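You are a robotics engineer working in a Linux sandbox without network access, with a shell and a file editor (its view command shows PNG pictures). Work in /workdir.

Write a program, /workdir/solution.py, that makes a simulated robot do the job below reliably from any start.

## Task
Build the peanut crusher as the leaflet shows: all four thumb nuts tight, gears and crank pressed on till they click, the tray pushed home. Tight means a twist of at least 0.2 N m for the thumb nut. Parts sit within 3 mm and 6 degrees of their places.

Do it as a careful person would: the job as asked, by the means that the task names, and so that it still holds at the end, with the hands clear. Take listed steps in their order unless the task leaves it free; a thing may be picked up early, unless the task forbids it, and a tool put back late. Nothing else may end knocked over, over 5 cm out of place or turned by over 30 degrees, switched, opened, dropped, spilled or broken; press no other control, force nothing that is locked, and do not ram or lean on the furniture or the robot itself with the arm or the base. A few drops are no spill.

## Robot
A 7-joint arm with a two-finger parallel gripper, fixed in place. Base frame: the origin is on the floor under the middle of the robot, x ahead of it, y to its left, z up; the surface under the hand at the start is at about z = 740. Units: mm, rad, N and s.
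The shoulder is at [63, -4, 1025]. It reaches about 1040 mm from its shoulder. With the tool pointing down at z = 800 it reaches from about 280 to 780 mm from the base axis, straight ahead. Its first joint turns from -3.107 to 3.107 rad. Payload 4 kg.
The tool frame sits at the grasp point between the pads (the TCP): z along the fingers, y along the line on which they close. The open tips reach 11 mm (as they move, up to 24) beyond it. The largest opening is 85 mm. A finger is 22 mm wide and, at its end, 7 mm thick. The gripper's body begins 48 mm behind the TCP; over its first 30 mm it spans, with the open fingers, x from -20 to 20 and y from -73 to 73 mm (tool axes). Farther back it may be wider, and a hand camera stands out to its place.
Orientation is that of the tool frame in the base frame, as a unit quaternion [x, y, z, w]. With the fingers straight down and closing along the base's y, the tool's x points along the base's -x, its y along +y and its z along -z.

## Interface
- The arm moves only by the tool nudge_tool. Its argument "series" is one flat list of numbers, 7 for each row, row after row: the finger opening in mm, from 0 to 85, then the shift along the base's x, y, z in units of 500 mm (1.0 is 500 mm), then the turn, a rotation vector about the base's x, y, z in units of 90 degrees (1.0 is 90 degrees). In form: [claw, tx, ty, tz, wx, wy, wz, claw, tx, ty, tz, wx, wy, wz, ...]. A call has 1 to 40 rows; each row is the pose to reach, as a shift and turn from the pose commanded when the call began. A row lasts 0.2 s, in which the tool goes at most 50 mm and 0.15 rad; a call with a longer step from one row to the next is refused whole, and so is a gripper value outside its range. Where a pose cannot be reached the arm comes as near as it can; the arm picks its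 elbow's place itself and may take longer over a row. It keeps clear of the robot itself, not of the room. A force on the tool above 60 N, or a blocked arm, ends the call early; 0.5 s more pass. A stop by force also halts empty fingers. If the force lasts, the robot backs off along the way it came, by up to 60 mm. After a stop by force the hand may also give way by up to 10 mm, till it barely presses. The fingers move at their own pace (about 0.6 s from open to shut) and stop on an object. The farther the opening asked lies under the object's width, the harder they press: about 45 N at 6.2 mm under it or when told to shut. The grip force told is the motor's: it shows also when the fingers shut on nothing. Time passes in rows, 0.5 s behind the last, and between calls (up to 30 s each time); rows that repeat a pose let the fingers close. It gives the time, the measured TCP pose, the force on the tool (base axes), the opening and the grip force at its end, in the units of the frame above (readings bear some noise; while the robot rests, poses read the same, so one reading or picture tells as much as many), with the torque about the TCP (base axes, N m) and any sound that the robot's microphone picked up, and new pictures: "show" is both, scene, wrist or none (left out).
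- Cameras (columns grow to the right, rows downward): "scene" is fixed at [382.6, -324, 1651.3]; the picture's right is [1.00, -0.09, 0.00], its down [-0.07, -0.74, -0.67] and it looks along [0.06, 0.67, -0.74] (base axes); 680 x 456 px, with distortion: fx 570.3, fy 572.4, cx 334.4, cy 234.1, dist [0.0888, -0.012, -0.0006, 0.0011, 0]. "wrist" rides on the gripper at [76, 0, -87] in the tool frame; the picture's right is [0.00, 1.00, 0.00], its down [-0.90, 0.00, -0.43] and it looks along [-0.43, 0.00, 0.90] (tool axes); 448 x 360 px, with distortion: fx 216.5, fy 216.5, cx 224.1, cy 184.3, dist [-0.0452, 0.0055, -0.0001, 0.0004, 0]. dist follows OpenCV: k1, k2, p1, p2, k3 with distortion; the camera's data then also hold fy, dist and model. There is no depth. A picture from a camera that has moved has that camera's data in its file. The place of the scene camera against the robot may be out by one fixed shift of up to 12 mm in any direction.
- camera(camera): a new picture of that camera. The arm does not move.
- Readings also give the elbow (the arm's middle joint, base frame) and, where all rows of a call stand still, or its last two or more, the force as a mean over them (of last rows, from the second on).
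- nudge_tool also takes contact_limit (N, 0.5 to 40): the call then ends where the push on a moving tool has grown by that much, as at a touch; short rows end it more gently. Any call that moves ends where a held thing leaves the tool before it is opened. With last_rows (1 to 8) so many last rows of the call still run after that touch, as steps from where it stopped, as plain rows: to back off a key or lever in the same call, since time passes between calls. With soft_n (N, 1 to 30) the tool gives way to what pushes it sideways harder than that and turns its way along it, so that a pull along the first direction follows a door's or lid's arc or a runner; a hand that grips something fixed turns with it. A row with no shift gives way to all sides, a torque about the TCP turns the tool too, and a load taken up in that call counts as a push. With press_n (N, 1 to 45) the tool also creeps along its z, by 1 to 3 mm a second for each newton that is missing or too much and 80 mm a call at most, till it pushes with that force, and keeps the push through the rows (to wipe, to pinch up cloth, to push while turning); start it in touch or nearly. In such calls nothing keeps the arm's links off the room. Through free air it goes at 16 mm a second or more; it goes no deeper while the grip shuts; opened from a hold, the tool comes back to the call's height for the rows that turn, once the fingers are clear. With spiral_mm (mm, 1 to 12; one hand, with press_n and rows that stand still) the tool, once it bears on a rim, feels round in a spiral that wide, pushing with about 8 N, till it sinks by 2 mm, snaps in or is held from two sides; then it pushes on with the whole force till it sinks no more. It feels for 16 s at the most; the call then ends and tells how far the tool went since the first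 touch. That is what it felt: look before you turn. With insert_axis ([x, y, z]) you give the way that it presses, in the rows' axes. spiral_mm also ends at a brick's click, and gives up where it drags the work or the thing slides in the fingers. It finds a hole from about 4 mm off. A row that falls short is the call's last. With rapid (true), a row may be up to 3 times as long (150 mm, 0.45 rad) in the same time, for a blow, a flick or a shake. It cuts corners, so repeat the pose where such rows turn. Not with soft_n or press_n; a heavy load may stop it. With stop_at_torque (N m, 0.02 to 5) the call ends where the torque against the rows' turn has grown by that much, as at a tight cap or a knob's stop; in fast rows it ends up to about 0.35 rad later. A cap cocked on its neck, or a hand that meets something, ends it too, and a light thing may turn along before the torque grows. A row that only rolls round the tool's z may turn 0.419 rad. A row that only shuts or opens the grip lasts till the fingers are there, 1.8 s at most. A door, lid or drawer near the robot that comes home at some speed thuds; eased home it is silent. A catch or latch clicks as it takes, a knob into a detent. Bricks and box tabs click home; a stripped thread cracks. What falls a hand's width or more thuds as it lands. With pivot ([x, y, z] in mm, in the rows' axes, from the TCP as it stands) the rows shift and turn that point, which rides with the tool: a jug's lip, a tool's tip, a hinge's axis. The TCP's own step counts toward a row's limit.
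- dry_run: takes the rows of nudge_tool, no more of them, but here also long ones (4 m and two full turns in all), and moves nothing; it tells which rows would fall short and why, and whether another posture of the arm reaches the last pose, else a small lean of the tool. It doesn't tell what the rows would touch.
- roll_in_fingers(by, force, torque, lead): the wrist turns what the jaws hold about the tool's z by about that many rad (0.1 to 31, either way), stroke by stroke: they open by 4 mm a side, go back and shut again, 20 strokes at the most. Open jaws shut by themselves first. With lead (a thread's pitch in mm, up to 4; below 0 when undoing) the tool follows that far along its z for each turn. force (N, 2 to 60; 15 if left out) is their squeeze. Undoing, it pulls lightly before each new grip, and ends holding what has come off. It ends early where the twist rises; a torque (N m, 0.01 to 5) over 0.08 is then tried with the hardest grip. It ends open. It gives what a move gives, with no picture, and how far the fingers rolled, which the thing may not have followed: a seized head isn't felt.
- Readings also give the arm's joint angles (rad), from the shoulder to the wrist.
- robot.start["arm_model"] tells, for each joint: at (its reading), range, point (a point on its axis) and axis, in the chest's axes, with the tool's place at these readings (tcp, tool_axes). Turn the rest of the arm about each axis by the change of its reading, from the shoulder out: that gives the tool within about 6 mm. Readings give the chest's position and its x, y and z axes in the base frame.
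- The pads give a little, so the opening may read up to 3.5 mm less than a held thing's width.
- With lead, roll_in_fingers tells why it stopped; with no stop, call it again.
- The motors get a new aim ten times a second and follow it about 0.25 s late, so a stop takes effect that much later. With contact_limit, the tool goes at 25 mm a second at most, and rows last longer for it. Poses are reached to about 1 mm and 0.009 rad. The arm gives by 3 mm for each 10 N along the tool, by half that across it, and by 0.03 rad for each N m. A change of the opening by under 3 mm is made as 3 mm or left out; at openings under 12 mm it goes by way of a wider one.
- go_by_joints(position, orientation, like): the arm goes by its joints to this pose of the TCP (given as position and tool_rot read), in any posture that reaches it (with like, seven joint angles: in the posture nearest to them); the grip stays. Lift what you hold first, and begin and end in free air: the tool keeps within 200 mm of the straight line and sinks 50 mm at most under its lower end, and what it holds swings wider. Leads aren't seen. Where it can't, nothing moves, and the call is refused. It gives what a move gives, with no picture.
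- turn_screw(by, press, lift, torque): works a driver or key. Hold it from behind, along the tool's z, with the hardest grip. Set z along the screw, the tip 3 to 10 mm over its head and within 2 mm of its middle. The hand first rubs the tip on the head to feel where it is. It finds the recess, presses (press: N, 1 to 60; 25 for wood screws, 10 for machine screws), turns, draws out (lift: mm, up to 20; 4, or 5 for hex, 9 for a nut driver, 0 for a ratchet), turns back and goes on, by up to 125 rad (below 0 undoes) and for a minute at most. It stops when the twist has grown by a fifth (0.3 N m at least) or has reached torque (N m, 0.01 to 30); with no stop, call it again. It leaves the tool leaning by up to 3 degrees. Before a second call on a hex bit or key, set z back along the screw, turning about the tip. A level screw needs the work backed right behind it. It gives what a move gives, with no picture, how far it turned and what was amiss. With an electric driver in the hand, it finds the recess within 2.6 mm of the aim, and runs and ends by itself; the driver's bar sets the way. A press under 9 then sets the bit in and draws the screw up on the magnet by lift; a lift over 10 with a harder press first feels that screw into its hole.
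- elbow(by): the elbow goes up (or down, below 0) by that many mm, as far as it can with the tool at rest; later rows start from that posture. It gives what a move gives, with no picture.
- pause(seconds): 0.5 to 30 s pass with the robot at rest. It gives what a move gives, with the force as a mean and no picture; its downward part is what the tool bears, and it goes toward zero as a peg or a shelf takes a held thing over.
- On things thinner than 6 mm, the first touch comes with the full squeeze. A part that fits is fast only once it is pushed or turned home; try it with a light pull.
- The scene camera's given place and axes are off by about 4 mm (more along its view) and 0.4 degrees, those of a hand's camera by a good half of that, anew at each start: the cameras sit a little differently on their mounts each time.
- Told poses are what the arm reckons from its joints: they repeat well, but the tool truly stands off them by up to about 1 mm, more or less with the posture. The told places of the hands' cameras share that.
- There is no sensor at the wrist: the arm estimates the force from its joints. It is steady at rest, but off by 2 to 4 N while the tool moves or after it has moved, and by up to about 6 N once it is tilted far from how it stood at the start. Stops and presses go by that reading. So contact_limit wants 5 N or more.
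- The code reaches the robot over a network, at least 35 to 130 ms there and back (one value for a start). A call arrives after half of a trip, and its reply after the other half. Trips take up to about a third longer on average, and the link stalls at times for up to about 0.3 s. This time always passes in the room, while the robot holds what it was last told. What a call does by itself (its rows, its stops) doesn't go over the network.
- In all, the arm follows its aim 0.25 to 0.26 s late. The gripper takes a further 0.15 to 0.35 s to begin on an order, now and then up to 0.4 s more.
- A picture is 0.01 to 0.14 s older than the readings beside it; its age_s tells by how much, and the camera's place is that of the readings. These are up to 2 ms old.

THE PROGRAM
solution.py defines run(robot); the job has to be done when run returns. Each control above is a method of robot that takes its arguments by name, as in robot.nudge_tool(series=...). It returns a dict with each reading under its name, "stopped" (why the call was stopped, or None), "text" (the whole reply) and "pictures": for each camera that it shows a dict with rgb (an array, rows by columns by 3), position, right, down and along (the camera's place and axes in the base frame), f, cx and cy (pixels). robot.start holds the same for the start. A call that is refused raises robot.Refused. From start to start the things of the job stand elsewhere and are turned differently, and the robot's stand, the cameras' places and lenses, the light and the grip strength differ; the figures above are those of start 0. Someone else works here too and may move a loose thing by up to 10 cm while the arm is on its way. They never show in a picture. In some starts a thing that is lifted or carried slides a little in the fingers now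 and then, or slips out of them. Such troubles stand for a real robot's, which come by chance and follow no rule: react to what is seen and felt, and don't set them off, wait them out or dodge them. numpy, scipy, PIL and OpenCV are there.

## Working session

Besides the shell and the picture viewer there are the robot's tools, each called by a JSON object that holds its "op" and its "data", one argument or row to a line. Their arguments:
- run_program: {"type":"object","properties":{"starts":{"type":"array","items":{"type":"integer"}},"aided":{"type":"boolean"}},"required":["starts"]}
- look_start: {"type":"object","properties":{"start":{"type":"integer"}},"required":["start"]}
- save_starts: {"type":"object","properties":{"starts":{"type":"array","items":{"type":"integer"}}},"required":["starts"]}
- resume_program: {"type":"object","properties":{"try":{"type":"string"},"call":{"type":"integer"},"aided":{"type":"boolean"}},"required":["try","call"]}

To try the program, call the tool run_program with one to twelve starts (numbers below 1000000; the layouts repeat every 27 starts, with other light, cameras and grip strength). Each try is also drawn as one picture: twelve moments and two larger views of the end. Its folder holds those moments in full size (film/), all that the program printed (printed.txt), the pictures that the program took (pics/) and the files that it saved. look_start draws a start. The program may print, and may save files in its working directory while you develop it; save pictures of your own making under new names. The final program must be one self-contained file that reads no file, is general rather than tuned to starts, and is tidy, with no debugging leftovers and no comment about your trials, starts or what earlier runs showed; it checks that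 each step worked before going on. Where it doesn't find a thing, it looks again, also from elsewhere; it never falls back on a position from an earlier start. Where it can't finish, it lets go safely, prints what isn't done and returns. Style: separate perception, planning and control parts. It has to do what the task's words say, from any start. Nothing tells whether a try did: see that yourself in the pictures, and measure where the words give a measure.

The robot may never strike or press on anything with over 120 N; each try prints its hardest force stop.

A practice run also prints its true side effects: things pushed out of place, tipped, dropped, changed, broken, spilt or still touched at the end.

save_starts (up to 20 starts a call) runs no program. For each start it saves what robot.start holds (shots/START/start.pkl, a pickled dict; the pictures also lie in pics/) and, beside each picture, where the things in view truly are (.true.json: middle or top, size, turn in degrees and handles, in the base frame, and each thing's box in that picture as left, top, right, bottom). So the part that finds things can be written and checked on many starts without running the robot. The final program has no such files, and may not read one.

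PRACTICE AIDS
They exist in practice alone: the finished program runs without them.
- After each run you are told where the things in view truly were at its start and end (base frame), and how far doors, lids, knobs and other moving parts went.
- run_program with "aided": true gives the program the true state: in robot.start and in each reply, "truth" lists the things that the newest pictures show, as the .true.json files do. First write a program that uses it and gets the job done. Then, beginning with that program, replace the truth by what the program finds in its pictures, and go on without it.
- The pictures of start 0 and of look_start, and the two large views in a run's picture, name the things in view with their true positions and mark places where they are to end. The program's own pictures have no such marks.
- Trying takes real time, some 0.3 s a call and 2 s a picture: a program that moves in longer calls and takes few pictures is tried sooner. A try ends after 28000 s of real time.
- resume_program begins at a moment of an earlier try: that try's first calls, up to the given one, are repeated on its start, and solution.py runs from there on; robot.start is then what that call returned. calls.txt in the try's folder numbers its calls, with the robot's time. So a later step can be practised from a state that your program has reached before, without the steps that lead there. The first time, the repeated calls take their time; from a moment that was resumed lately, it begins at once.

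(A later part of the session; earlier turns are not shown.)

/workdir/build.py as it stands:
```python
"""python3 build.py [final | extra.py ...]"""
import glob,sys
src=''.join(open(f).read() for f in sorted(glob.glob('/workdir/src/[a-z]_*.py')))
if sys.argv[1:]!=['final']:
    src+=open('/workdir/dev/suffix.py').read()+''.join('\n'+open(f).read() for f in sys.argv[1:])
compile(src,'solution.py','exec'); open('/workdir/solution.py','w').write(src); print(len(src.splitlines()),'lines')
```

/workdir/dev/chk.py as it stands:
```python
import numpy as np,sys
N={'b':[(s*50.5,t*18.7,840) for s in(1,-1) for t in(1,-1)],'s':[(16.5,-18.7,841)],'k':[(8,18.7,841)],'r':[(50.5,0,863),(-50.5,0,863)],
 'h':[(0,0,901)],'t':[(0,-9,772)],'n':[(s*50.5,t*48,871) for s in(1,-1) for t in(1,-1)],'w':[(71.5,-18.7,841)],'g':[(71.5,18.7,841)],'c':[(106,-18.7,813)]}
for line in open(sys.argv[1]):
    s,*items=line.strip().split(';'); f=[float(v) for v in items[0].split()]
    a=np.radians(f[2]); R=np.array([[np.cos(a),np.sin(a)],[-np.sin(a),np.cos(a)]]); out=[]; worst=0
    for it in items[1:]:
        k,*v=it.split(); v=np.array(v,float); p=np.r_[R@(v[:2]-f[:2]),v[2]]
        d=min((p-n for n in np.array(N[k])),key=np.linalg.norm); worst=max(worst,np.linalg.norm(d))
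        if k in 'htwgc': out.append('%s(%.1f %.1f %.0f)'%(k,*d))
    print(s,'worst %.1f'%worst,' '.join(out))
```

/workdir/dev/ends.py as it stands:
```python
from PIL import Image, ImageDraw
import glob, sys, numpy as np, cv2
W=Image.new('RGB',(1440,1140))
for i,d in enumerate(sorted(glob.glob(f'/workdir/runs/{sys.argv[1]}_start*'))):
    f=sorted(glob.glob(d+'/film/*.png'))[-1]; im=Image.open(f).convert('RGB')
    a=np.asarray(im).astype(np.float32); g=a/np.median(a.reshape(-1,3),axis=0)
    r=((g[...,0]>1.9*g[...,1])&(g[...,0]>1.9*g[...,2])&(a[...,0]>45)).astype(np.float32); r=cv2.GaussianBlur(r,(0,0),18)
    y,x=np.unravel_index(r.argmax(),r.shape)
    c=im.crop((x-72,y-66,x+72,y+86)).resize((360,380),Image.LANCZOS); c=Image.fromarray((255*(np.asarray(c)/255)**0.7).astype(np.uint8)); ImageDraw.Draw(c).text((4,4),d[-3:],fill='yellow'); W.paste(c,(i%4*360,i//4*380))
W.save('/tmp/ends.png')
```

{"op": "run_program", "data": {
  "starts": [197,198,199,200,201,202,203,204,205,206,207,208]
}}

```text
start 197: the program ran to its end; ended at 1550 s after 441 calls; force stops 0; side effects: none; picture: runs/039_start197/film.png
truly, at the start (base frame, mm): crusher frame middle [575.0, 250.0, 805.0], turned -45.0 degrees; bearing block middle [402.0, 162.0, 752.0], turned -62.0 degrees; bearing block middle [461.0, 199.0, 752.0], turned 27.0 degrees; bearing block middle [464.0, 126.0, 752.0], turned 118.0 degrees; bearing block middle [486.0, 536.0, 752.0], turned 57.0 degrees; long silver roller middle [336.0, 305.0, 765.0], turned -142.0 degrees; short black roller middle [388.0, 356.0, 765.0], turned -142.0 degrees; clamp bar middle [211.0, 535.0, 751.0], turned -7.0 degrees; clamp bar middle [598.0, 397.0, 751.0], turned -119.0 degrees; hopper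 middle [951.0, 120.0, 780.0], turned -107.0 degrees; catch tray middle [722.0, 132.0, 760.0], turned 9.0 degrees; thumb nut middle [277.0, 260.0, 747.0], turned 157.0 degrees; thumb nut middle [336.0, 603.0, 747.0], turned -29.0 degrees; thumb nut middle [430.0, 467.0, 747.0], turned 59.0 degrees; thumb nut middle [259.0, 434.0, 747.0], turned -61.0 degrees; small white gear middle [573.0, 41.0, 746.0], turned 138.0 degrees
truly, at the end (base frame, mm): crusher frame middle [554.0, 271.0, 805.0], turned -111.0 degrees; bearing block middle [554.0, 325.0, 840.0], turned -111.0 degrees; bearing block middle [518.0, 231.0, 840.0], turned 69.0 degrees; long silver roller middle [531.0, 263.0, 841.0], turned 159.0 degrees; short black roller middle [569.0, 258.0, 841.0], turned 159.0 degrees; clamp bar middle [536.0, 225.0, 863.0], turned -111.0 degrees; clamp bar middle [571.0, 318.0, 863.0], turned -111.0 degrees; hopper middle [555.0, 272.0, 901.0], turned -111.0 degrees; catch tray middle [545.0, 274.0, 772.0], turned -111.0 degrees; thumb nut middle [527.0, 335.0, 871.0], turned 114.0 degrees; thumb nut middle [491.0, 241.0, 871.0], turned -81.0 degrees; thumb nut middle [581.0, 207.0, 871.0], turned -8.0 degrees; thumb nut middle [617.0, 300.0, 871.0], turned -113.0 degrees; small white gear middle [511.0, 212.0, 841.0], turned 159.0 degrees; large blue gear middle [547.0, 199.0, 841.0], turned 159.0 degrees; crank middle [498.0, 180.0, 813.0], turned 158.0 degrees
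Trying again: the thumb nut was missed.
The peanut crusher is built.

start 198: the program ran to its end; ended at 1478 s after 437 calls; force stops 0; side effects: none; picture: runs/039_start198/film.png
truly, at the start (base frame, mm): crusher frame middle [528.0, 240.0, 805.0], turned 95.0 degrees; bearing block middle [375.0, 430.0, 752.0], turned -154.0 degrees; bearing block middle [615.0, 440.0, 752.0], turned 177.0 degrees; bearing block middle [338.0, 226.0, 752.0], turned -85.0 degrees; bearing block middle [339.0, 538.0, 752.0], turned -24.0 degrees; long silver roller middle [463.0, 430.0, 765.0], turned 180.0 degrees; short black roller middle [535.0, 438.0, 765.0], turned 180.0 degrees; clamp bar middle [548.0, 658.0, 751.0], turned 68.0 degrees; clamp bar middle [399.0, 197.0, 751.0], turned 173.0 degrees; hopper middle [485.0, -127.0, 780.0], turned 18.0 degrees; catch tray middle [497.0, 34.0, 760.0], turned 108.0 degrees; thumb nut middle [685.0, 498.0, 747.0], turned 167.0 degrees; thumb nut middle [665.0, 295.0, 747.0], turned -50.0 degrees; thumb nut middle [477.0, 565.0, 747.0], turned -34.0 degrees; thumb nut middle [391.0, 605.0, 747.0], turned 159.0 degrees; small white gear middle [631.0, 70.0, 746.0], turned 61.0 degrees
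truly, at the end (base frame, mm): crusher frame middle [571.0, 192.0, 805.0], turned -117.0 degrees; bearing block middle [578.0, 246.0, 840.0], turned -117.0 degrees; bearing block middle [531.0, 156.0, 840.0], turned -117.0 degrees; long silver roller middle [547.0, 187.0, 841.0], turned 153.0 degrees; short black roller middle [584.0, 178.0, 841.0], turned 153.0 degrees; clamp bar middle [593.0, 237.0, 863.0], turned 63.0 degrees; clamp bar middle [547.0, 148.0, 863.0], turned 62.0 degrees; hopper middle [571.0, 193.0, 901.0], turned 63.0 degrees; catch tray middle [562.0, 196.0, 772.0], turned -117.0 degrees; thumb nut middle [551.0, 259.0, 871.0], turned 135.0 degrees; thumb nut middle [590.0, 126.0, 871.0], turned -77.0 degrees; thumb nut middle [636.0, 215.0, 871.0], turned -73.0 degrees; thumb nut middle [505.0, 170.0, 871.0], turned 96.0 degrees; small white gear middle [522.0, 139.0, 841.0], turned 153.0 degrees; large blue gear middle [555.0, 122.0, 841.0], turned 153.0 degrees; crank middle [506.0, 108.0, 813.0], turned 152.0 degrees
The peanut crusher is built.

start 199: the program ran to its end; ended at 1436 s after 402 calls; force stops 0; side effects: none; picture: runs/039_start199/film.png
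truly, at the start (base frame, mm): crusher frame middle [573.0, 197.0, 805.0], turned -34.0 degrees; bearing block middle [503.0, 450.0, 752.0], turned 152.0 degrees; bearing block middle [462.0, 119.0, 752.0], turned -49.0 degrees; bearing block middle [447.0, 485.0, 752.0], turned 117.0 degrees; bearing block middle [430.0, 239.0, 752.0], turned 68.0 degrees; long silver roller middle [321.0, 267.0, 765.0], turned -134.0 degrees; short black roller middle [365.0, 324.0, 765.0], turned -134.0 degrees; clamp bar middle [620.0, 357.0, 751.0], turned -111.0 degrees; clamp bar middle [544.0, 547.0, 751.0], turned -36.0 degrees; hopper middle [852.0, 5.0, 780.0], turned -152.0 degrees; catch tray middle [768.0, 135.0, 760.0], turned 144.0 degrees; thumb nut middle [265.0, 444.0, 747.0], turned -92.0 degrees; thumb nut middle [248.0, 512.0, 747.0], turned 135.0 degrees; thumb nut middle [359.0, 557.0, 747.0], turned -121.0 degrees; thumb nut middle [491.0, 310.0, 747.0], turned -54.0 degrees; small white gear middle [673.0, 53.0, 746.0], turned 177.0 degrees
truly, at the end (base frame, mm): crusher frame middle [602.0, 212.0, 805.0], turned -96.0 degrees; bearing block middle [578.0, 164.0, 840.0], turned 84.0 degrees; bearing block middle [589.0, 265.0, 840.0], turned 84.0 degrees; long silver roller middle [582.0, 200.0, 841.0], turned 174.0 degrees; short black roller middle [621.0, 204.0, 841.0], turned 173.0 degrees; clamp bar middle [597.0, 163.0, 863.0], turned -96.0 degrees; clamp bar middle [608.0, 263.0, 863.0], turned -96.0 degrees; hopper middle [603.0, 214.0, 901.0], turned -97.0 degrees; catch tray middle [593.0, 215.0, 772.0], turned -96.0 degrees; thumb nut middle [655.0, 257.0, 871.0], turned -147.0 degrees; thumb nut middle [560.0, 267.0, 871.0], turned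 83.0 degrees; thumb nut middle [644.0, 158.0, 871.0], turned 176.0 degrees; thumb nut middle [549.0, 168.0, 871.0], turned -94.0 degrees; small white gear middle [576.0, 145.0, 841.0], turned -6.0 degrees; large blue gear middle [613.0, 141.0, 841.0], turned 173.0 degrees; crank middle [571.0, 110.0, 813.0], turned 173.0 degrees
The peanut crusher is built.

start 200: the program ran to its end; ended at 1807 s after 557 calls; force stops 0; side effects: none; picture: runs/039_start200/film.png
truly, at the start (base frame, mm): crusher frame middle [464.0, -97.0, 805.0], turned -177.0 degrees; bearing block middle [470.0, 75.0, 752.0], turned 171.0 degrees; bearing block middle [509.0, 23.0, 752.0], turned 113.0 degrees; bearing block middle [644.0, 434.0, 752.0], turned 64.0 degrees; bearing block middle [548.0, 172.0, 752.0], turned -82.0 degrees; long silver roller middle [380.0, 193.0, 765.0], turned 173.0 degrees; short black roller middle [452.0, 193.0, 765.0], turned 173.0 degrees; clamp bar middle [373.0, 345.0, 751.0], turned 93.0 degrees; clamp bar middle [519.0, 338.0, 751.0], turned -136.0 degrees; hopper middle [440.0, -340.0, 780.0], turned -109.0 degrees; catch tray middle [623.0, 46.0, 760.0], turned 1.0 degrees; thumb nut middle [638.0, 239.0, 747.0], turned -11.0 degrees; thumb nut middle [717.0, 142.0, 747.0], turned -81.0 degrees; thumb nut middle [301.0, 196.0, 747.0], turned -52.0 degrees; small white gear middle [519.0, 73.0, 746.0], turned 161.0 degrees; large blue gear middle [550.0, -218.0, 746.0], turned -94.0 degrees
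truly, at the end (base frame, mm): crusher frame middle [530.0, -89.0, 805.0], turned -141.0 degrees; bearing block middle [479.0, -106.0, 840.0], turned -141.0 degrees; bearing block middle [557.0, -43.0, 840.0], turned 39.0 degrees; long silver roller middle [506.0, -84.0, 841.0], turned 129.0 degrees; short black roller middle [536.0, -108.0, 841.0], turned 129.0 degrees; clamp bar middle [490.0, -120.0, 863.0], turned 39.0 degrees; clamp bar middle [569.0, -58.0, 863.0], turned -141.0 degrees; hopper middle [530.0, -89.0, 901.0], turned -142.0 degrees; catch tray middle [525.0, -82.0, 772.0], turned -141.0 degrees; thumb nut middle [521.0, -158.0, 871.0], turned -63.0 degrees; thumb nut middle [599.0, -95.0, 871.0], turned -121.0 degrees; thumb nut middle [461.0, -83.0, 871.0], turned 19.0 degrees; thumb nut middle [539.0, -20.0, 871.0], turned -129.0 degrees; small white gear middle [464.0, -118.0, 841.0], turned -51.0 degrees; large blue gear middle [487.0, -147.0, 841.0], turned 129.0 degrees; crank middle [435.0, -139.0, 813.0], turned 129.0 degrees
Trying again: the bearing block was missed.
Trying again: a part slipped out of the fingers.
Trying again: a part slipped out of the fingers.
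Trying again: a part slipped out of the fingers.
The peanut crusher is built.

start 201: the program ran to its end; ended at 1551 s after 445 calls; force stops 0; side effects: none; picture: runs/039_start201/film.png
truly, at the start (base frame, mm): crusher frame middle [618.0, 143.0, 805.0], turned -42.0 degrees; bearing block middle [252.0, 229.0, 752.0], turned 139.0 degrees; bearing block middle [438.0, 493.0, 752.0], turned 65.0 degrees; bearing block middle [235.0, 322.0, 752.0], turned -48.0 degrees; bearing block middle [344.0, 162.0, 752.0], turned -29.0 degrees; long silver roller middle [415.0, 199.0, 765.0], turned -130.0 degrees; short black roller middle [454.0, 260.0, 765.0], turned -130.0 degrees; clamp bar middle [517.0, 309.0, 751.0], turned -155.0 degrees; clamp bar middle [655.0, 302.0, 751.0], turned 21.0 degrees; hopper middle [783.0, -191.0, 780.0], turned 77.0 degrees; catch tray middle [783.0, 51.0, 760.0], turned 123.0 degrees; thumb nut middle [439.0, 377.0, 747.0], turned 23.0 degrees; thumb nut middle [297.0, 498.0, 747.0], turned -110.0 degrees; thumb nut middle [351.0, 467.0, 747.0], turned 15.0 degrees; thumb nut middle [505.0, 425.0, 747.0], turned -76.0 degrees; small white gear middle [652.0, -36.0, 746.0], turned -137.0 degrees
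truly, at the end (base frame, mm): crusher frame middle [624.0, 145.0, 805.0], turned -117.0 degrees; bearing block middle [630.0, 199.0, 840.0], turned 63.0 degrees; bearing block middle [584.0, 109.0, 840.0], turned -117.0 degrees; long silver roller middle [600.0, 140.0, 841.0], turned 153.0 degrees; short black roller middle [638.0, 131.0, 841.0], turned 153.0 degrees; clamp bar middle [600.0, 101.0, 863.0], turned -117.0 degrees; clamp bar middle [647.0, 190.0, 863.0], turned 63.0 degrees; hopper middle [625.0, 146.0, 901.0], turned 63.0 degrees; catch tray middle [616.0, 150.0, 772.0], turned -117.0 degrees; thumb nut middle [559.0, 122.0, 871.0], turned -22.0 degrees; thumb nut middle [604.0, 212.0, 871.0], turned -179.0 degrees; thumb nut middle [690.0, 168.0, 871.0], turned -44.0 degrees; thumb nut middle [644.0, 79.0, 871.0], turned -133.0 degrees; small white gear middle [575.0, 92.0, 841.0], turned -27.0 degrees; large blue gear middle [609.0, 74.0, 841.0], turned -27.0 degrees; crank middle [559.0, 61.0, 813.0], turned 148.0 degrees
Trying again: the bearing block was missed.
The peanut crusher is built.

start 202: the program ran to its end; ended at 1507 s after 443 calls; force stops 0; side effects: none; picture: runs/039_start202/film.png
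truly, at the start (base frame, mm): crusher frame middle [447.0, 254.0, 805.0], turned -46.0 degrees; bearing block middle [558.0, 410.0, 752.0], turned -58.0 degrees; bearing block middle [378.0, 153.0, 752.0], turned -23.0 degrees; bearing block middle [132.0, 567.0, 752.0], turned 178.0 degrees; bearing block middle [286.0, 384.0, 752.0], turned 114.0 degrees; long silver roller middle [373.0, 451.0, 765.0], turned -139.0 degrees; short black roller middle [422.0, 505.0, 765.0], turned -139.0 degrees; clamp bar middle [217.0, 463.0, 751.0], turned 59.0 degrees; hopper middle [750.0, 169.0, 780.0], turned 145.0 degrees; catch tray middle [551.0, 95.0, 760.0], turned -43.0 degrees; thumb nut middle [362.0, 655.0, 747.0], turned -81.0 degrees; thumb nut middle [397.0, 691.0, 747.0], turned 34.0 degrees; thumb nut middle [522.0, 484.0, 747.0], turned -32.0 degrees; small white gear middle [590.0, 327.0, 746.0], turned -82.0 degrees; large blue gear middle [575.0, -25.0, 746.0], turned -89.0 degrees; crank middle [681.0, 17.0, 750.0], turned -61.0 degrees
truly, at the end (base frame, mm): crusher frame middle [476.0, 277.0, 805.0], turned -95.0 degrees; bearing block middle [454.0, 228.0, 840.0], turned -95.0 degrees; bearing block middle [462.0, 328.0, 840.0], turned 85.0 degrees; long silver roller middle [456.0, 263.0, 841.0], turned 175.0 degrees; short black roller middle [495.0, 268.0, 841.0], turned 175.0 degrees; clamp bar middle [472.0, 227.0, 863.0], turned -95.0 degrees; clamp bar middle [480.0, 327.0, 863.0], turned -95.0 degrees; hopper middle [477.0, 277.0, 901.0], turned 85.0 degrees; catch tray middle [467.0, 278.0, 772.0], turned -95.0 degrees; thumb nut middle [528.0, 322.0, 871.0], turned -126.0 degrees; thumb nut middle [520.0, 223.0, 871.0], turned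 -169.0 degrees; thumb nut middle [433.0, 330.0, 871.0], turned -26.0 degrees; thumb nut middle [424.0, 231.0, 871.0], turned -65.0 degrees; small white gear middle [452.0, 209.0, 841.0], turned 175.0 degrees; large blue gear middle [490.0, 206.0, 841.0], turned -5.0 degrees; crank middle [449.0, 174.0, 813.0], turned 172.0 degrees
Trying again: the small white gear is out of reach.
Trying again: the crank was missed.
The peanut crusher is built.

start 203: the program ran to its end; ended at 1670 s after 480 calls; force stops 0; side effects: none; picture: runs/039_start203/film.png
truly, at the start (base frame, mm): crusher frame middle [677.0, 198.0, 805.0], turned 109.0 degrees; bearing block middle [431.0, 149.0, 752.0], turned 41.0 degrees; bearing block middle [445.0, 424.0, 752.0], turned -9.0 degrees; bearing block middle [545.0, 20.0, 752.0], turned 22.0 degrees; bearing block middle [224.0, 333.0, 752.0], turned -128.0 degrees; long silver roller middle [371.0, 250.0, 765.0], turned -154.0 degrees; short black roller middle [431.0, 289.0, 765.0], turned -154.0 degrees; clamp bar middle [531.0, 334.0, 751.0], turned 54.0 degrees; clamp bar middle [581.0, 382.0, 751.0], turned -134.0 degrees; hopper middle [910.0, -100.0, 780.0], turned 44.0 degrees; catch tray middle [818.0, 60.0, 760.0], turned 153.0 degrees; thumb nut middle [512.0, 137.0, 747.0], turned 178.0 degrees; thumb nut middle [345.0, 397.0, 747.0], turned -143.0 degrees; thumb nut middle [256.0, 384.0, 747.0], turned -99.0 degrees; thumb nut middle [229.0, 442.0, 747.0], turned 175.0 degrees; small white gear middle [560.0, 90.0, 746.0], turned 86.0 degrees
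truly, at the end (base frame, mm): crusher frame middle [633.0, 186.0, 805.0], turned -130.0 degrees; bearing block middle [587.0, 160.0, 840.0], turned 50.0 degrees; bearing block middle [652.0, 236.0, 840.0], turned -130.0 degrees; long silver roller middle [609.0, 186.0, 841.0], turned 139.0 degrees; short black roller middle [644.0, 168.0, 841.0], turned 140.0 degrees; clamp bar middle [600.0, 148.0, 863.0], turned 50.0 degrees; clamp bar middle [666.0, 225.0, 863.0], turned -130.0 degrees; hopper middle [634.0, 187.0, 901.0], turned -130.0 degrees; catch tray middle [626.0, 192.0, 772.0], turned -131.0 degrees; thumb nut middle [629.0, 255.0, 871.0], turned -177.0 degrees; thumb nut middle [638.0, 116.0, 871.0], turned 159.0 degrees; thumb nut middle [702.0, 192.0, 871.0], turned -155.0 degrees; thumb nut middle [564.0, 179.0, 871.0], turned 90.0 degrees; small white gear middle [574.0, 145.0, 841.0], turned 139.0 degrees; large blue gear middle [603.0, 120.0, 841.0], turned 140.0 degrees; crank middle [551.0, 118.0, 813.0], turned 138.0 degrees
Trying again: a part slipped out of the fingers.
Trying again: a part slipped out of the fingers.
The peanut crusher is built.

start 204: the program ran to its end; ended at 1451 s after 408 calls; force stops 1, the hardest at 60 N; side effects: none; picture: runs/039_start204/film.png
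truly, at the start (base frame, mm): crusher frame middle [533.0, -80.0, 805.0], turned -90.0 degrees; bearing block middle [416.0, -97.0, 752.0], turned 90.0 degrees; bearing block middle [382.0, 186.0, 752.0], turned 46.0 degrees; bearing block middle [649.0, 25.0, 752.0], turned -37.0 degrees; bearing block middle [608.0, 311.0, 752.0], turned -9.0 degrees; long silver roller middle [457.0, 125.0, 765.0], turned 176.0 degrees; short black roller middle [530.0, 129.0, 765.0], turned 176.0 degrees; clamp bar middle [623.0, 193.0, 751.0], turned -150.0 degrees; clamp bar middle [413.0, 271.0, 751.0], turned -110.0 degrees; hopper middle [369.0, -186.0, 780.0], turned -91.0 degrees; catch tray middle [557.0, -256.0, 760.0], turned 81.0 degrees; thumb nut middle [495.0, 403.0, 747.0], turned 80.0 degrees; thumb nut middle [539.0, 313.0, 747.0], turned -112.0 degrees; thumb nut middle [745.0, 191.0, 747.0], turned -174.0 degrees; thumb nut middle [636.0, 402.0, 747.0], turned -113.0 degrees; small white gear middle [672.0, -138.0, 746.0], turned 59.0 degrees
truly, at the end (base frame, mm): crusher frame middle [576.0, -56.0, 805.0], turned -135.0 degrees; bearing block middle [599.0, -8.0, 840.0], turned -136.0 degrees; bearing block middle [527.0, -78.0, 840.0], turned 44.0 degrees; long silver roller middle [552.0, -54.0, 841.0], turned 134.0 degrees; short black roller middle [585.0, -74.0, 841.0], turned 135.0 degrees; clamp bar middle [612.0, -21.0, 863.0], turned -136.0 degrees; clamp bar middle [540.0, -90.0, 863.0], turned -136.0 degrees; hopper middle [577.0, -56.0, 901.0], turned -135.0 degrees; catch tray middle [570.0, -49.0, 772.0], turned -135.0 degrees; thumb nut middle [507.0, -57.0, 871.0], turned 9.0 degrees; thumb nut middle [574.0, -126.0, 871.0], turned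 -173.0 degrees; thumb nut middle [578.0, 13.0, 871.0], turned 165.0 degrees; thumb nut middle [645.0, -55.0, 871.0], turned -174.0 degrees; small white gear middle [513.0, -92.0, 841.0], turned 134.0 degrees; large blue gear middle [540.0, -119.0, 841.0], turned 135.0 degrees; crank middle [488.0, -116.0, 813.0], turned 133.0 degrees
The peanut crusher is built.

start 205: the program ran to its end; ended at 1406 s after 384 calls; force stops 0; side effects: none; picture: runs/039_start205/film.png
truly, at the start (base frame, mm): crusher frame middle [402.0, 301.0, 805.0], turned -54.0 degrees; bearing block middle [109.0, 500.0, 752.0], turned -149.0 degrees; bearing block middle [580.0, 254.0, 752.0], turned -130.0 degrees; bearing block middle [133.0, 417.0, 752.0], turned -149.0 degrees; bearing block middle [58.0, 564.0, 752.0], turned 58.0 degrees; long silver roller middle [223.0, 454.0, 765.0], turned -130.0 degrees; short black roller middle [262.0, 515.0, 765.0], turned -130.0 degrees; clamp bar middle [285.0, 723.0, 751.0], turned -111.0 degrees; clamp bar middle [395.0, 471.0, 751.0], turned 41.0 degrees; hopper middle [665.0, 40.0, 780.0], turned -146.0 degrees; catch tray middle [757.0, 166.0, 760.0], turned -144.0 degrees; thumb nut middle [130.0, 562.0, 747.0], turned -28.0 degrees; thumb nut middle [364.0, 628.0, 747.0], turned -29.0 degrees; thumb nut middle [156.0, 321.0, 747.0], turned 79.0 degrees; thumb nut middle [88.0, 386.0, 747.0], turned -94.0 degrees; small white gear middle [372.0, 104.0, 746.0], turned -69.0 degrees
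truly, at the end (base frame, mm): crusher frame middle [398.0, 292.0, 805.0], turned -97.0 degrees; bearing block middle [374.0, 245.0, 840.0], turned 83.0 degrees; bearing block middle [411.0, 240.0, 840.0], turned -97.0 degrees; bearing block middle [386.0, 345.0, 840.0], turned 83.0 degrees; long silver roller middle [378.0, 280.0, 841.0], turned 173.0 degrees; clamp bar middle [405.0, 343.0, 863.0], turned -96.0 degrees; clamp bar middle [393.0, 243.0, 863.0], turned 83.0 degrees; hopper middle [399.0, 293.0, 901.0], turned -97.0 degrees; catch tray middle [389.0, 292.0, 772.0], turned -97.0 degrees; thumb nut middle [440.0, 237.0, 871.0], turned -99.0 degrees; thumb nut middle [356.0, 348.0, 871.0], turned 30.0 degrees; thumb nut middle [345.0, 248.0, 871.0], turned -148.0 degrees; small white gear middle [372.0, 225.0, 841.0], turned -7.0 degrees; large blue gear middle [409.0, 221.0, 841.0], turned 173.0 degrees; crank middle [368.0, 191.0, 813.0], turned 171.0 degrees; roller rest middle [233.0, 491.0, 746.0], turned -39.0 degrees
The peanut crusher is built.

start 206: the program ran to its end; ended at 1500 s after 434 calls; force stops 0; side effects: none; picture: runs/039_start206/film.png
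truly, at the start (base frame, mm): crusher frame middle [574.0, 175.0, 805.0], turned -50.0 degrees; bearing block middle [594.0, 325.0, 752.0], turned 151.0 degrees; bearing block middle [337.0, 536.0, 752.0], turned 7.0 degrees; bearing block middle [444.0, 29.0, 752.0], turned -36.0 degrees; bearing block middle [409.0, 498.0, 752.0], turned 88.0 degrees; long silver roller middle [348.0, 244.0, 765.0], turned -150.0 degrees; short black roller middle [407.0, 288.0, 765.0], turned -150.0 degrees; clamp bar middle [422.0, 688.0, 751.0], turned 121.0 degrees; clamp bar middle [483.0, 422.0, 751.0], turned -16.0 degrees; hopper middle [951.0, 70.0, 780.0], turned 122.0 degrees; catch tray middle [665.0, 23.0, 760.0], turned 154.0 degrees; thumb nut middle [229.0, 500.0, 747.0], turned -157.0 degrees; thumb nut middle [224.0, 288.0, 747.0], turned 163.0 degrees; thumb nut middle [364.0, 458.0, 747.0], turned 86.0 degrees; thumb nut middle [215.0, 356.0, 747.0], turned -159.0 degrees; small white gear middle [588.0, -80.0, 746.0], turned 82.0 degrees
truly, at the end (base frame, mm): crusher frame middle [609.0, 191.0, 805.0], turned -99.0 degrees; bearing block middle [583.0, 144.0, 840.0], turned 81.0 degrees; bearing block middle [599.0, 244.0, 840.0], turned -99.0 degrees; long silver roller middle [589.0, 179.0, 841.0], turned 171.0 degrees; short black roller middle [626.0, 182.0, 841.0], turned 171.0 degrees; clamp bar middle [618.0, 241.0, 863.0], turned 81.0 degrees; clamp bar middle [601.0, 142.0, 863.0], turned -99.0 degrees; hopper middle [610.0, 192.0, 901.0], turned 81.0 degrees; catch tray middle [600.0, 193.0, 772.0], turned -99.0 degrees; thumb nut middle [554.0, 149.0, 871.0], turned 130.0 degrees; thumb nut middle [570.0, 248.0, 871.0], turned 108.0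 degrees; thumb nut middle [649.0, 134.0, 871.0], turned 36.0 degrees; thumb nut middle [664.0, 233.0, 871.0], turned 153.0 degrees; small white gear middle [580.0, 125.0, 841.0], turned 171.0 degrees; large blue gear middle [617.0, 119.0, 841.0], turned 171.0 degrees; crank middle [574.0, 90.0, 813.0], turned 171.0 degrees
The peanut crusher is built.

start 207: the program ran to its end; ended at 1471 s after 417 calls; force stops 0; side effects: none; picture: runs/039_start207/film.png
truly, at the start (base frame, mm): crusher frame middle [483.0, -330.0, 805.0], turned -90.0 degrees; bearing block middle [500.0, 20.0, 752.0], turned 114.0 degrees; bearing block middle [358.0, -85.0, 752.0], turned 118.0 degrees; bearing block middle [652.0, 66.0, 752.0], turned -104.0 degrees; bearing block middle [341.0, -369.0, 752.0], turned -159.0 degrees; long silver roller middle [440.0, -122.0, 765.0], turned 178.0 degrees; short black roller middle [512.0, -115.0, 765.0], turned 178.0 degrees; clamp bar middle [589.0, -205.0, 751.0], turned 1.0 degrees; clamp bar middle [636.0, -259.0, 751.0], turned 178.0 degrees; hopper middle [568.0, -658.0, 780.0], turned -13.0 degrees; catch tray middle [598.0, -509.0, 760.0], turned -106.0 degrees; thumb nut middle [350.0, 42.0, 747.0], turned -15.0 degrees; thumb nut middle [604.0, -98.0, 747.0], turned -56.0 degrees; thumb nut middle [415.0, -7.0, 747.0], turned -64.0 degrees; thumb nut middle [560.0, 122.0, 747.0], turned 96.0 degrees; small white gear middle [358.0, -447.0, 746.0], turned 120.0 degrees
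truly, at the end (base frame, mm): crusher frame middle [487.0, -368.0, 805.0], turned -159.0 degrees; bearing block middle [527.0, -333.0, 840.0], turned 21.0 degrees; bearing block middle [433.0, -368.0, 840.0], turned -159.0 degrees; long silver roller middle [466.0, -356.0, 841.0], turned 111.0 degrees; short black roller middle [487.0, -388.0, 841.0], turned 110.0 degrees; clamp bar middle [439.0, -385.0, 863.0], turned 21.0 degrees; clamp bar middle [534.0, -350.0, 863.0], turned -159.0 degrees; hopper middle [487.0, -368.0, 901.0], turned -159.0 degrees; catch tray middle [484.0, -359.0, 772.0], turned -159.0 degrees; thumb nut middle [517.0, -306.0, 871.0], turned -73.0 degrees; thumb nut middle [457.0, -431.0, 871.0], turned -113.0 degrees; thumb nut middle [550.0, -395.0, 871.0], turned -121.0 degrees; thumb nut middle [423.0, -341.0, 871.0], turned 11.0 degrees; small white gear middle [415.0, -375.0, 841.0], turned -69.0 degrees; large blue gear middle [428.0, -410.0, 841.0], turned 110.0 degrees; crank middle [382.0, -387.0, 813.0], turned 109.0 degrees
The peanut crusher is built.

start 208: the program ran to its end; ended at 1422 s after 394 calls; force stops 0; side effects: none; picture: runs/039_start208/film.png
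truly, at the start (base frame, mm): crusher frame middle [614.0, 228.0, 805.0], turned -138.0 degrees; bearing block middle [420.0, 486.0, 752.0], turned 56.0 degrees; bearing block middle [663.0, 97.0, 752.0], turned -163.0 degrees; bearing block middle [550.0, 6.0, 752.0], turned 130.0 degrees; bearing block middle [151.0, 367.0, 752.0], turned -139.0 degrees; long silver roller middle [329.0, 168.0, 765.0], turned -135.0 degrees; short black roller middle [374.0, 225.0, 765.0], turned -135.0 degrees; clamp bar middle [471.0, 406.0, 751.0], turned -5.0 degrees; clamp bar middle [631.0, 380.0, 751.0], turned -140.0 degrees; hopper middle [803.0, -113.0, 780.0], turned 140.0 degrees; catch tray middle [743.0, 38.0, 760.0], turned -48.0 degrees; thumb nut middle [297.0, 479.0, 747.0], turned -143.0 degrees; thumb nut middle [507.0, 497.0, 747.0], turned 99.0 degrees; thumb nut middle [315.0, 321.0, 747.0], turned 12.0 degrees; thumb nut middle [300.0, 375.0, 747.0], turned -114.0 degrees; small white gear middle [492.0, 296.0, 746.0], turned -41.0 degrees
truly, at the end (base frame, mm): crusher frame middle [597.0, 229.0, 805.0], turned -128.0 degrees; bearing block middle [614.0, 280.0, 840.0], turned 52.0 degrees; bearing block middle [551.0, 200.0, 840.0], turned -128.0 degrees; long silver roller middle [573.0, 228.0, 841.0], turned 142.0 degrees; short black roller middle [608.0, 212.0, 841.0], turned 142.0 degrees; clamp bar middle [567.0, 189.0, 863.0], turned 52.0 degrees; clamp bar middle [629.0, 268.0, 863.0], turned -128.0 degrees; hopper middle [598.0, 229.0, 901.0], turned -129.0 degrees; catch tray middle [590.0, 234.0, 772.0], turned -128.0 degrees; thumb nut middle [528.0, 219.0, 871.0], turned 176.0 degrees; thumb nut middle [604.0, 160.0, 871.0], turned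 40.0 degrees; thumb nut middle [590.0, 298.0, 871.0], turned -34.0 degrees; thumb nut middle [666.0, 238.0, 871.0], turned 175.0 degrees; small white gear middle [539.0, 185.0, 841.0], turned 142.0 degrees; large blue gear middle [569.0, 162.0, 841.0], turned 142.0 degrees; crank middle [517.0, 158.0, 813.0], turned 141.0 degrees
Trying again: the bearing block was missed.
The peanut crusher is built.
```

```bash
cd /workdir/dev; cat > /tmp/e39.txt <<'EOF'
197;554 271 -111;b 554 325 840;b 518 231 840;s 531 263 841;k 569 258 841;r 536 225 863;r 571 318 863;h 555 272 901;t 545 274 772;n 527 335 871;n 491 241 871;n 581 207 871;n 617 300 871;w 511 212 841;g 547 199 841;c 498 180 813
198;571 192 -117;b 578 246 840;b 531 156 840;s 547 187 841;k 584 178 841;r 593 237 863;r 547 148 863;h 571 193 901;t 562 196 772;n 551 259 871;n 590 126 871;n 636 215 871;n 505 170 871;w 522 139 841;g 555 122 841;c 506 108 813
199;602 212 -96;b 578 164 840;b 589 265 840;s 582 200 841;k 621 204 841;r 597 163 863;r 608 263 863;h 603 214 901;t 593 215 772;n 655 257 871;n 560 267 871;n 644 158 871;n 549 168 871;w 576 145 841;g 613 141 841;c 571 110 813
200;530 -89 -141;b 479 -106 840;b 557 -43 840;s 506 -84 841;k 536 -108 841;r 490 -120 863;r 569 -58 863;h 530 -89 901;t 525 -82 772;n 521 -158 871;n 599 -95 871;n 461 -83 871;n 539 -20 871;w 464 -118 841;g 487 -147 841;c 435 -139 813
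201;624 145 -117;b 630 199 840;b 584 109 840;s 600 140 841;k 638 131 841;r 600 101 863;r 647 190 863;h 625 146 901;t 616 150 772;n 559 122 871;n 604 212 871;n 690 168 871;n 644 79 871;w 575 92 841;g 609 74 841;c 559 61 813
202;476 277 -95;b 454 228 840;b 462 328 840;s 456 263 841;k 495 268 841;r 472 227 863;r 480 327 863;h 477 277 901;t 467 278 772;n 528 322 871;n 520 223 871;n 433 330 871;n 424 231 871;w 452 209 841;g 490 206 841;c 449 174 813
203;633 186 -130;b 587 160 840;b 652 236 840;s 609 186 841;k 644 168 841;r 600 148 863;r 666 225 863;h 634 187 901;t 626 192 772;n 629 255 871;n 638 116 871;n 702 192 871;n 564 179 871;w 574 145 841;g 603 120 841;c 551 118 813
204;576 -56 -135;b 599 -8 840;b 527 -78 840;s 552 -54 841;k 585 -74 841;r 612 -21 863;r 540 -90 863;h 577 -56 901;t 570 -49 772;n 507 -57 871;n 574 -126 871;n 578 13 871;n 645 -55 871;w 513 -92 841;g 540 -119 841;c 488 -116 813
205;398 292 -97;b 374 245 840;b 411 240 840;b 386 345 840;s 378 280 841;r 405 343 863;r 393 243 863;h 399 293 901;t 389 292 772;n 440 237 871;n 356 348 871;n 345 248 871;w 372 225 841;g 409 221 841;c 368 191 813
206;609 191 -99;b 583 144 840;b 599 244 840;s 589 179 841;k 626 182 841;r 618 241 863;r 601 142 863;h 610 192 901;t 600 193 772;n 554 149 871;n 570 248 871;n 649 134 871;n 664 233 871;w 580 125 841;g 617 119 841;c 574 90 813
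207;487 -368 -159;b 527 -333 840;b 433 -368 840;s 466 -356 841;k 487 -388 841;r 439 -385 863;r 534 -350 863;h 487 -368 901;t 484 -359 772;n 517 -306 871;n 457 -431 871;n 550 -395 871;n 423 -341 871;w 415 -375 841;g 428 -410 841;c 382 -387 813
208;597 229 -128;b 614 280 840;b 551 200 840;s 573 228 841;k 608 212 841;r 567 189 863;r 629 268 863;h 598 229 901;t 590 234 772;n 528 219 871;n 604 160 871;n 590 298 871;n 666 238 871;w 539 185 841;g 569 162 841;c 517 158 813
EOF
python3 chk.py /tmp/e39.txt | cut -c1-14 | tr '\n' ';'; python3 ends.py 039; cd ../runs/039_start204; echo; cat printed.txt; awk '{print $4,$5,$6,$7}' calls.txt | sort | uniq -c; ls film | tr '\n' ' '; cmp /workdir/solution.py solution.py && echo same
```

```text
197 worst 1.9 ;198 worst 2.2 ;199 worst 2.5 ;200 worst 2.3 ;201 worst 2.2 ;202 worst 2.5 ;203 worst 2.2 ;204 worst 1.7 ;205 worst 2.5 ;206 worst 1.8 ;207 worst 1.9 ;208 worst 1.5 ;
The peanut crusher is built.
     71 camera   
     73 go_by_joints   
    252 nudge_tool   
     12 roll_in_fingers   
00_0s.png 01_32s.png 02_94s.png 03_119s.png 04_150s.png 05_215s.png 06_271s.png 07_378s.png 08_669s.png 09_937s.png 10_1356s.png 11_1451s.png same
```

View /tmp/ends.png

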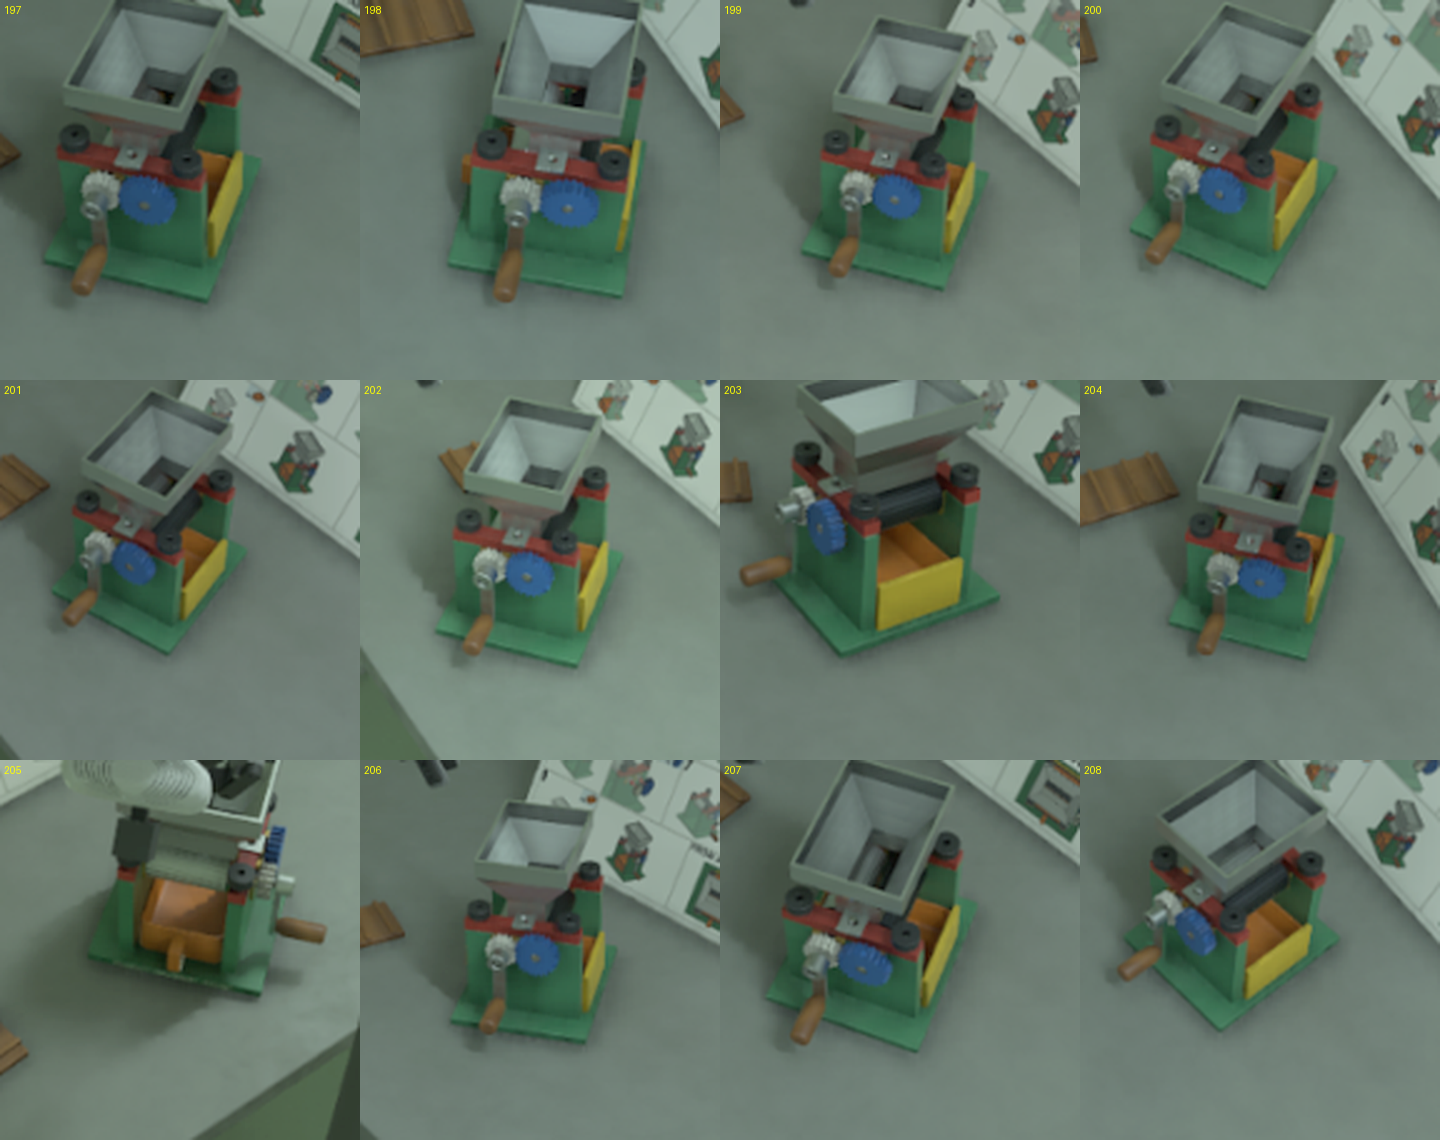

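```bash
cd /workdir/runs; python3 - <<'EOF'
def load(d):
    L=[l.split() for l in open(d+'/calls.txt')]; out=[]; t=0
    for l in L: out.append((int(l[0]),l[3][0],float(l[1])-t,float(l[1]))); t=float(l[1])
    return out
for d in ('037_start177','039_start204'):
    A=load(d); print(d)
    print(' '.join(f"{'|'+str(n) if k=='c' else k+'%.1f'%dt}" for n,k,dt,t in A[:62]))
    r=[n for n,k,dt,t in A if k=='r']; print('   ...',' '.join(f"{'|'+str(n) if k=='c' else k+'%.1f'%dt}" for n,k,dt,t in A[r[-1]-1:]))
EOF
```

```text
037_start177
g2.5 |2 g1.7 |4 g1.6 |6 g1.6 |8 g1.7 |10 g1.8 |12 g9.2 |14 g5.1 |16 g5.4 |18 g5.1 |20 n31.8 g3.1 g4.6 g1.3 n1.0 |26 n1.3 n2.0 n1.7 n1.2 n0.9 n1.0 n1.0 n0.9 n1.0 n0.9 n1.2 n1.0 n0.9 n1.0 n1.7 n1.6 |43 n3.7 g1.5 g3.5 g1.7 |48 n1.6 n2.0 n2.3 n1.3 n1.0 n4.2 n0.9 |56 n1.2 n2.3 n2.2 n1.6 |61 n1.5
   ... r38.7 n1.7 n1.6 |290 n4.5 g3.0 g1.1 g1.4 n1.1 |296 n3.7 n1.6 n2.0 n1.7 n1.2 n1.8 n1.3 n1.5 |305 n2.7 n1.7 n1.8 n1.0 g1.7 n1.1 |312 n1.8 n2.0 n1.9 n1.2 n1.7 g1.2 g1.6 g2.1 g2.1 g0.9 n1.4 |324 n2.6 n2.2 n18.7 n2.4 n1.6 |330 n3.4 n0.9 |333 n2.4 n1.8 n0.9 n1.2 n1.3 |339 n3.5 n1.0 g2.4 g1.3 g1.5 g1.1 n1.2 |347 n3.0 n2.0 n1.9 n1.2 n1.6 g1.6 g1.5 g2.9 g1.3 n1.5 |358 n2.5 n1.8 n1.8 n1.5 |363 n3.8 n1.0 |366 n2.5 n1.8 n1.0 n1.1 n1.4 |372 n3.0 n1.0 g2.1 g1.6 g1.7 g1.7 n1.2 |380 n2.0 n1.9 n2.0 n1.2 n1.1 n4.8 n1.2 |388 n8.7 n2.0 n2.2 n1.5 |393 n3.4 n1.0 g2.3 |397 n1.9 n2.0 n1.9 n1.4 n3.0 n0.9 |404 n2.9 n1.7 n1.8 n1.5 |409 g7.3 g1.3 g1.7 |413 n2.5 n2.0 n1.8 n1.1 n2.6 |419 n2.4 n1.7 n1.6 n1.7 g4.2 n1.2 |426 n2.1 n2.0 n1.7 n1.2 n1.2 n4.1 n2.2 |434 n2.1 n4.1 n4.2 n2.2 n1.6 |440 n3.3
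039_start204
g3.7 g1.8 |3 g1.6 |5 g1.8 |7 g1.8 |9 g1.8 |11 g1.7 |13 g9.5 g1.4 |16 g5.3 |18 g5.5 |20 g5.1 |22 n32.2 g3.5 g4.6 g1.4 n1.0 |28 n1.4 n2.1 n1.8 n1.4 n1.0 n1.1 n1.0 n1.1 n1.0 n1.1 n1.3 n1.0 n1.1 n1.0 n2.3 n1.7 |45 n5.1 g1.2 g1.6 g4.3 |50 n1.8 n2.1 n1.8 n1.5 n4.9 n1.0 |57 n1.3 n2.5 n1.9 n1.6 |62
   ... r38.8 n1.8 n1.7 |272 n2.4 g3.0 g1.3 n1.2 |277 n1.9 n2.1 n2.3 n1.3 n1.8 g1.5 g1.7 g2.1 g2.2 g1.2 n1.5 |289 n2.4 n2.7 n1.8 n1.6 |294 n3.4 n1.3 |297 n2.4 n1.7 n1.1 n1.3 n1.4 |303 n3.3 n1.1 g2.4 g1.5 g1.7 g1.3 n1.3 |311 n3.2 n2.1 n2.0 n1.3 n1.7 g1.7 g1.4 g3.1 g1.2 n1.7 |322 n2.5 n1.8 n2.0 n1.6 |327 n3.7 n1.1 |330 n2.4 n2.0 n1.0 n1.1 n1.5 |336 n3.0 n1.3 g2.0 g2.0 g1.6 g1.6 n1.3 |344 n2.0 n2.1 n2.3 n1.3 n1.5 n4.9 n1.2 |352 n7.4 n2.2 n1.9 n1.7 |357 n3.3 n1.1 g2.5 |361 n1.9 n2.1 n2.0 n1.3 n3.3 n1.0 |368 n2.8 n2.0 n1.8 n1.7 |373 g5.3 g1.9 n1.3 |377 n2.7 n2.0 n1.9 n1.2 n5.3 |383 n2.7 n1.8 n1.6 n2.0 g3.1 g1.2 |390 n2.3 n2.0 n1.9 n1.3 n2.1 g1.6 g2.4 g6.4 g2.2 n2.4 |401 n2.1 n4.2 n4.1 n2.3 n1.6 |407 n3.4
```

```bash
cd /workdir; cp solution.py cands/final_039.py; python3 build.py
```

```text
2279 lines
```

{"op": "run_program", "data": {
  "starts": [204],
  "aided": true
}}

```text
start 204: the program ran to its end; ended at 1554 s after 431 calls; force stops 0; side effects: none; picture: runs/040_start204/film.png
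truly, at the start (base frame, mm): crusher frame middle [533.0, -80.0, 805.0], turned -90.0 degrees; bearing block middle [416.0, -97.0, 752.0], turned 90.0 degrees; bearing block middle [382.0, 186.0, 752.0], turned 46.0 degrees; bearing block middle [649.0, 25.0, 752.0], turned -37.0 degrees; bearing block middle [608.0, 311.0, 752.0], turned -9.0 degrees; long silver roller middle [457.0, 125.0, 765.0], turned 176.0 degrees; short black roller middle [530.0, 129.0, 765.0], turned 176.0 degrees; clamp bar middle [623.0, 193.0, 751.0], turned -150.0 degrees; clamp bar middle [413.0, 271.0, 751.0], turned -110.0 degrees; hopper middle [369.0, -186.0, 780.0], turned -91.0 degrees; catch tray middle [557.0, -256.0, 760.0], turned 81.0 degrees; thumb nut middle [495.0, 403.0, 747.0], turned 80.0 degrees; thumb nut middle [539.0, 313.0, 747.0], turned -112.0 degrees; thumb nut middle [745.0, 191.0, 747.0], turned -174.0 degrees; thumb nut middle [636.0, 402.0, 747.0], turned -113.0 degrees; small white gear middle [672.0, -138.0, 746.0], turned 59.0 degrees
truly, at the end (base frame, mm): crusher frame middle [561.0, -57.0, 805.0], turned -134.0 degrees; bearing block middle [582.0, -8.0, 840.0], turned -134.0 degrees; bearing block middle [513.0, -80.0, 840.0], turned -134.0 degrees; long silver roller middle [537.0, -55.0, 841.0], turned 136.0 degrees; short black roller middle [570.0, -75.0, 841.0], turned 136.0 degrees; clamp bar middle [597.0, -21.0, 863.0], turned -134.0 degrees; clamp bar middle [526.0, -93.0, 863.0], turned -134.0 degrees; hopper middle [561.0, -56.0, 901.0], turned -134.0 degrees; catch tray middle [555.0, -50.0, 772.0], turned -134.0 degrees; thumb nut middle [492.0, -60.0, 871.0], turned 15.0 degrees; thumb nut middle [561.0, -126.0, 871.0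], turned -171.0 degrees; thumb nut middle [561.0, 12.0, 871.0], turned 168.0 degrees; thumb nut middle [630.0, -54.0, 871.0], turned -175.0 degrees; small white gear middle [499.0, -94.0, 841.0], turned 136.0 degrees; large blue gear middle [527.0, -120.0, 841.0], turned -44.0 degrees; crank middle [475.0, -119.0, 813.0], turned 135.0 degrees
Trying again: the bearing block was missed.
The peanut crusher is built.
```

```bash
cd /workdir; cp cands/final_039.py solution.py; cmp solution.py runs/039_start204/solution.py && echo restored; f=$(ls -d runs/04*_start204 | tail -1)/log.txt; grep -n -i "STOP" $f | grep -v -i -E "contact|torque" | cut -c1-330 | head -5; grep -n -i "force" $f | cut -c1-330 | head -5
```

```text
restored
96:  #61 t135 9r o14 d[-0.0, -0.0, -30.3] err[0.3, 0.0, 3.8] {'contact_limit': 8} p[535.8, -105.6, 856.5] F[-1.5, -1.2, -0.4] w20.8 q[0.0, 0.6, 0.4, 1.6, -0.3, 0.9, -0.3] STOP stopped in row 9: the force on the tool changed by as much as was asked; th
126:  #77 t163 9r o14 d[0.1, -0.1, -30.2] err[-0.3, 0.6, 3.7] {'contact_limit': 8} p[509.0, -79.0, 856.5] F[-0.1, 0.1, -1.1] w20.8 q[0.2, 0.6, 0.5, 1.8, -0.4, 0.9, -0.3] STOP stopped in row 9: the force on the tool changed by as much as was asked; th
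218:   #128 t275 9r o0 d[0.0, -0.7, -35.5] err[0.3, -0.1, 5.8] {'contact_limit': 6} p[532.9, -419.1, 827.6] F[0.3, -1.6, -0.1] w2.8 q[-0.6, 1.0, 0.4, 1.0, -0.4, 1.2, -2.2] STOP stopped in row 9: the force on the tool changed by as much as was asked; th
245:  #145 t305 9r o14 d[-0.1, -0.0, -30.3] err[0.1, 0.4, 4.4] {'contact_limit': 8} p[580.2, -8.7, 856.8] F[0.0, 0.2, -1.0] w20.8 q[-0.0, 0.7, 0.0, 1.5, -0.0, 0.9, -0.7] STOP stopped in row 9: the force on the tool changed by as much as was asked; th
309:  #181 t374 7r o28 d[-0.0, 0.1, -23.0] err[0.2, -0.6, 3.6] {'contact_limit': 8} p[534.9, -37.3, 855.5] F[-1.4, -0.4, -3.7] w34.7 q[0.2, 0.6, -0.1, 2.2, 1.6, 0.6, 2.2] STOP stopped in row 7: the force on the tool changed by as much as was asked; th
```

```bash
cd /workdir; cmp cands/final_039.py runs/039_start204/solution.py && echo "tested file is saved"; sed -n 40,58p runs/039_start204/calls.txt | tr '\n' ';'; printf 'def run(robot):\n    print(robot.start.get("stopped"), robot.start["position"], robot.start["force"], robot.start["gripper_width"])\n' > solution.py
```

```text
tested file is saved
40 100.8 s nudge_tool;41 101.9 s nudge_tool;42 102.9 s nudge_tool;43 105.2 s nudge_tool;44 106.9 s nudge_tool;45 107.0 s camera;46 112.1 s nudge_tool;47 113.3 s go_by_joints;48 114.9 s go_by_joints;49 119.2 s go_by_joints;50 119.3 s camera;51 121.1 s nudge_tool;52 123.2 s nudge_tool;53 125.0 s nudge_tool;54 126.5 s nudge_tool;55 131.4 s nudge_tool;56 132.4 s nudge_tool;57 132.6 s camera;58 133.9 s nudge_tool;
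```

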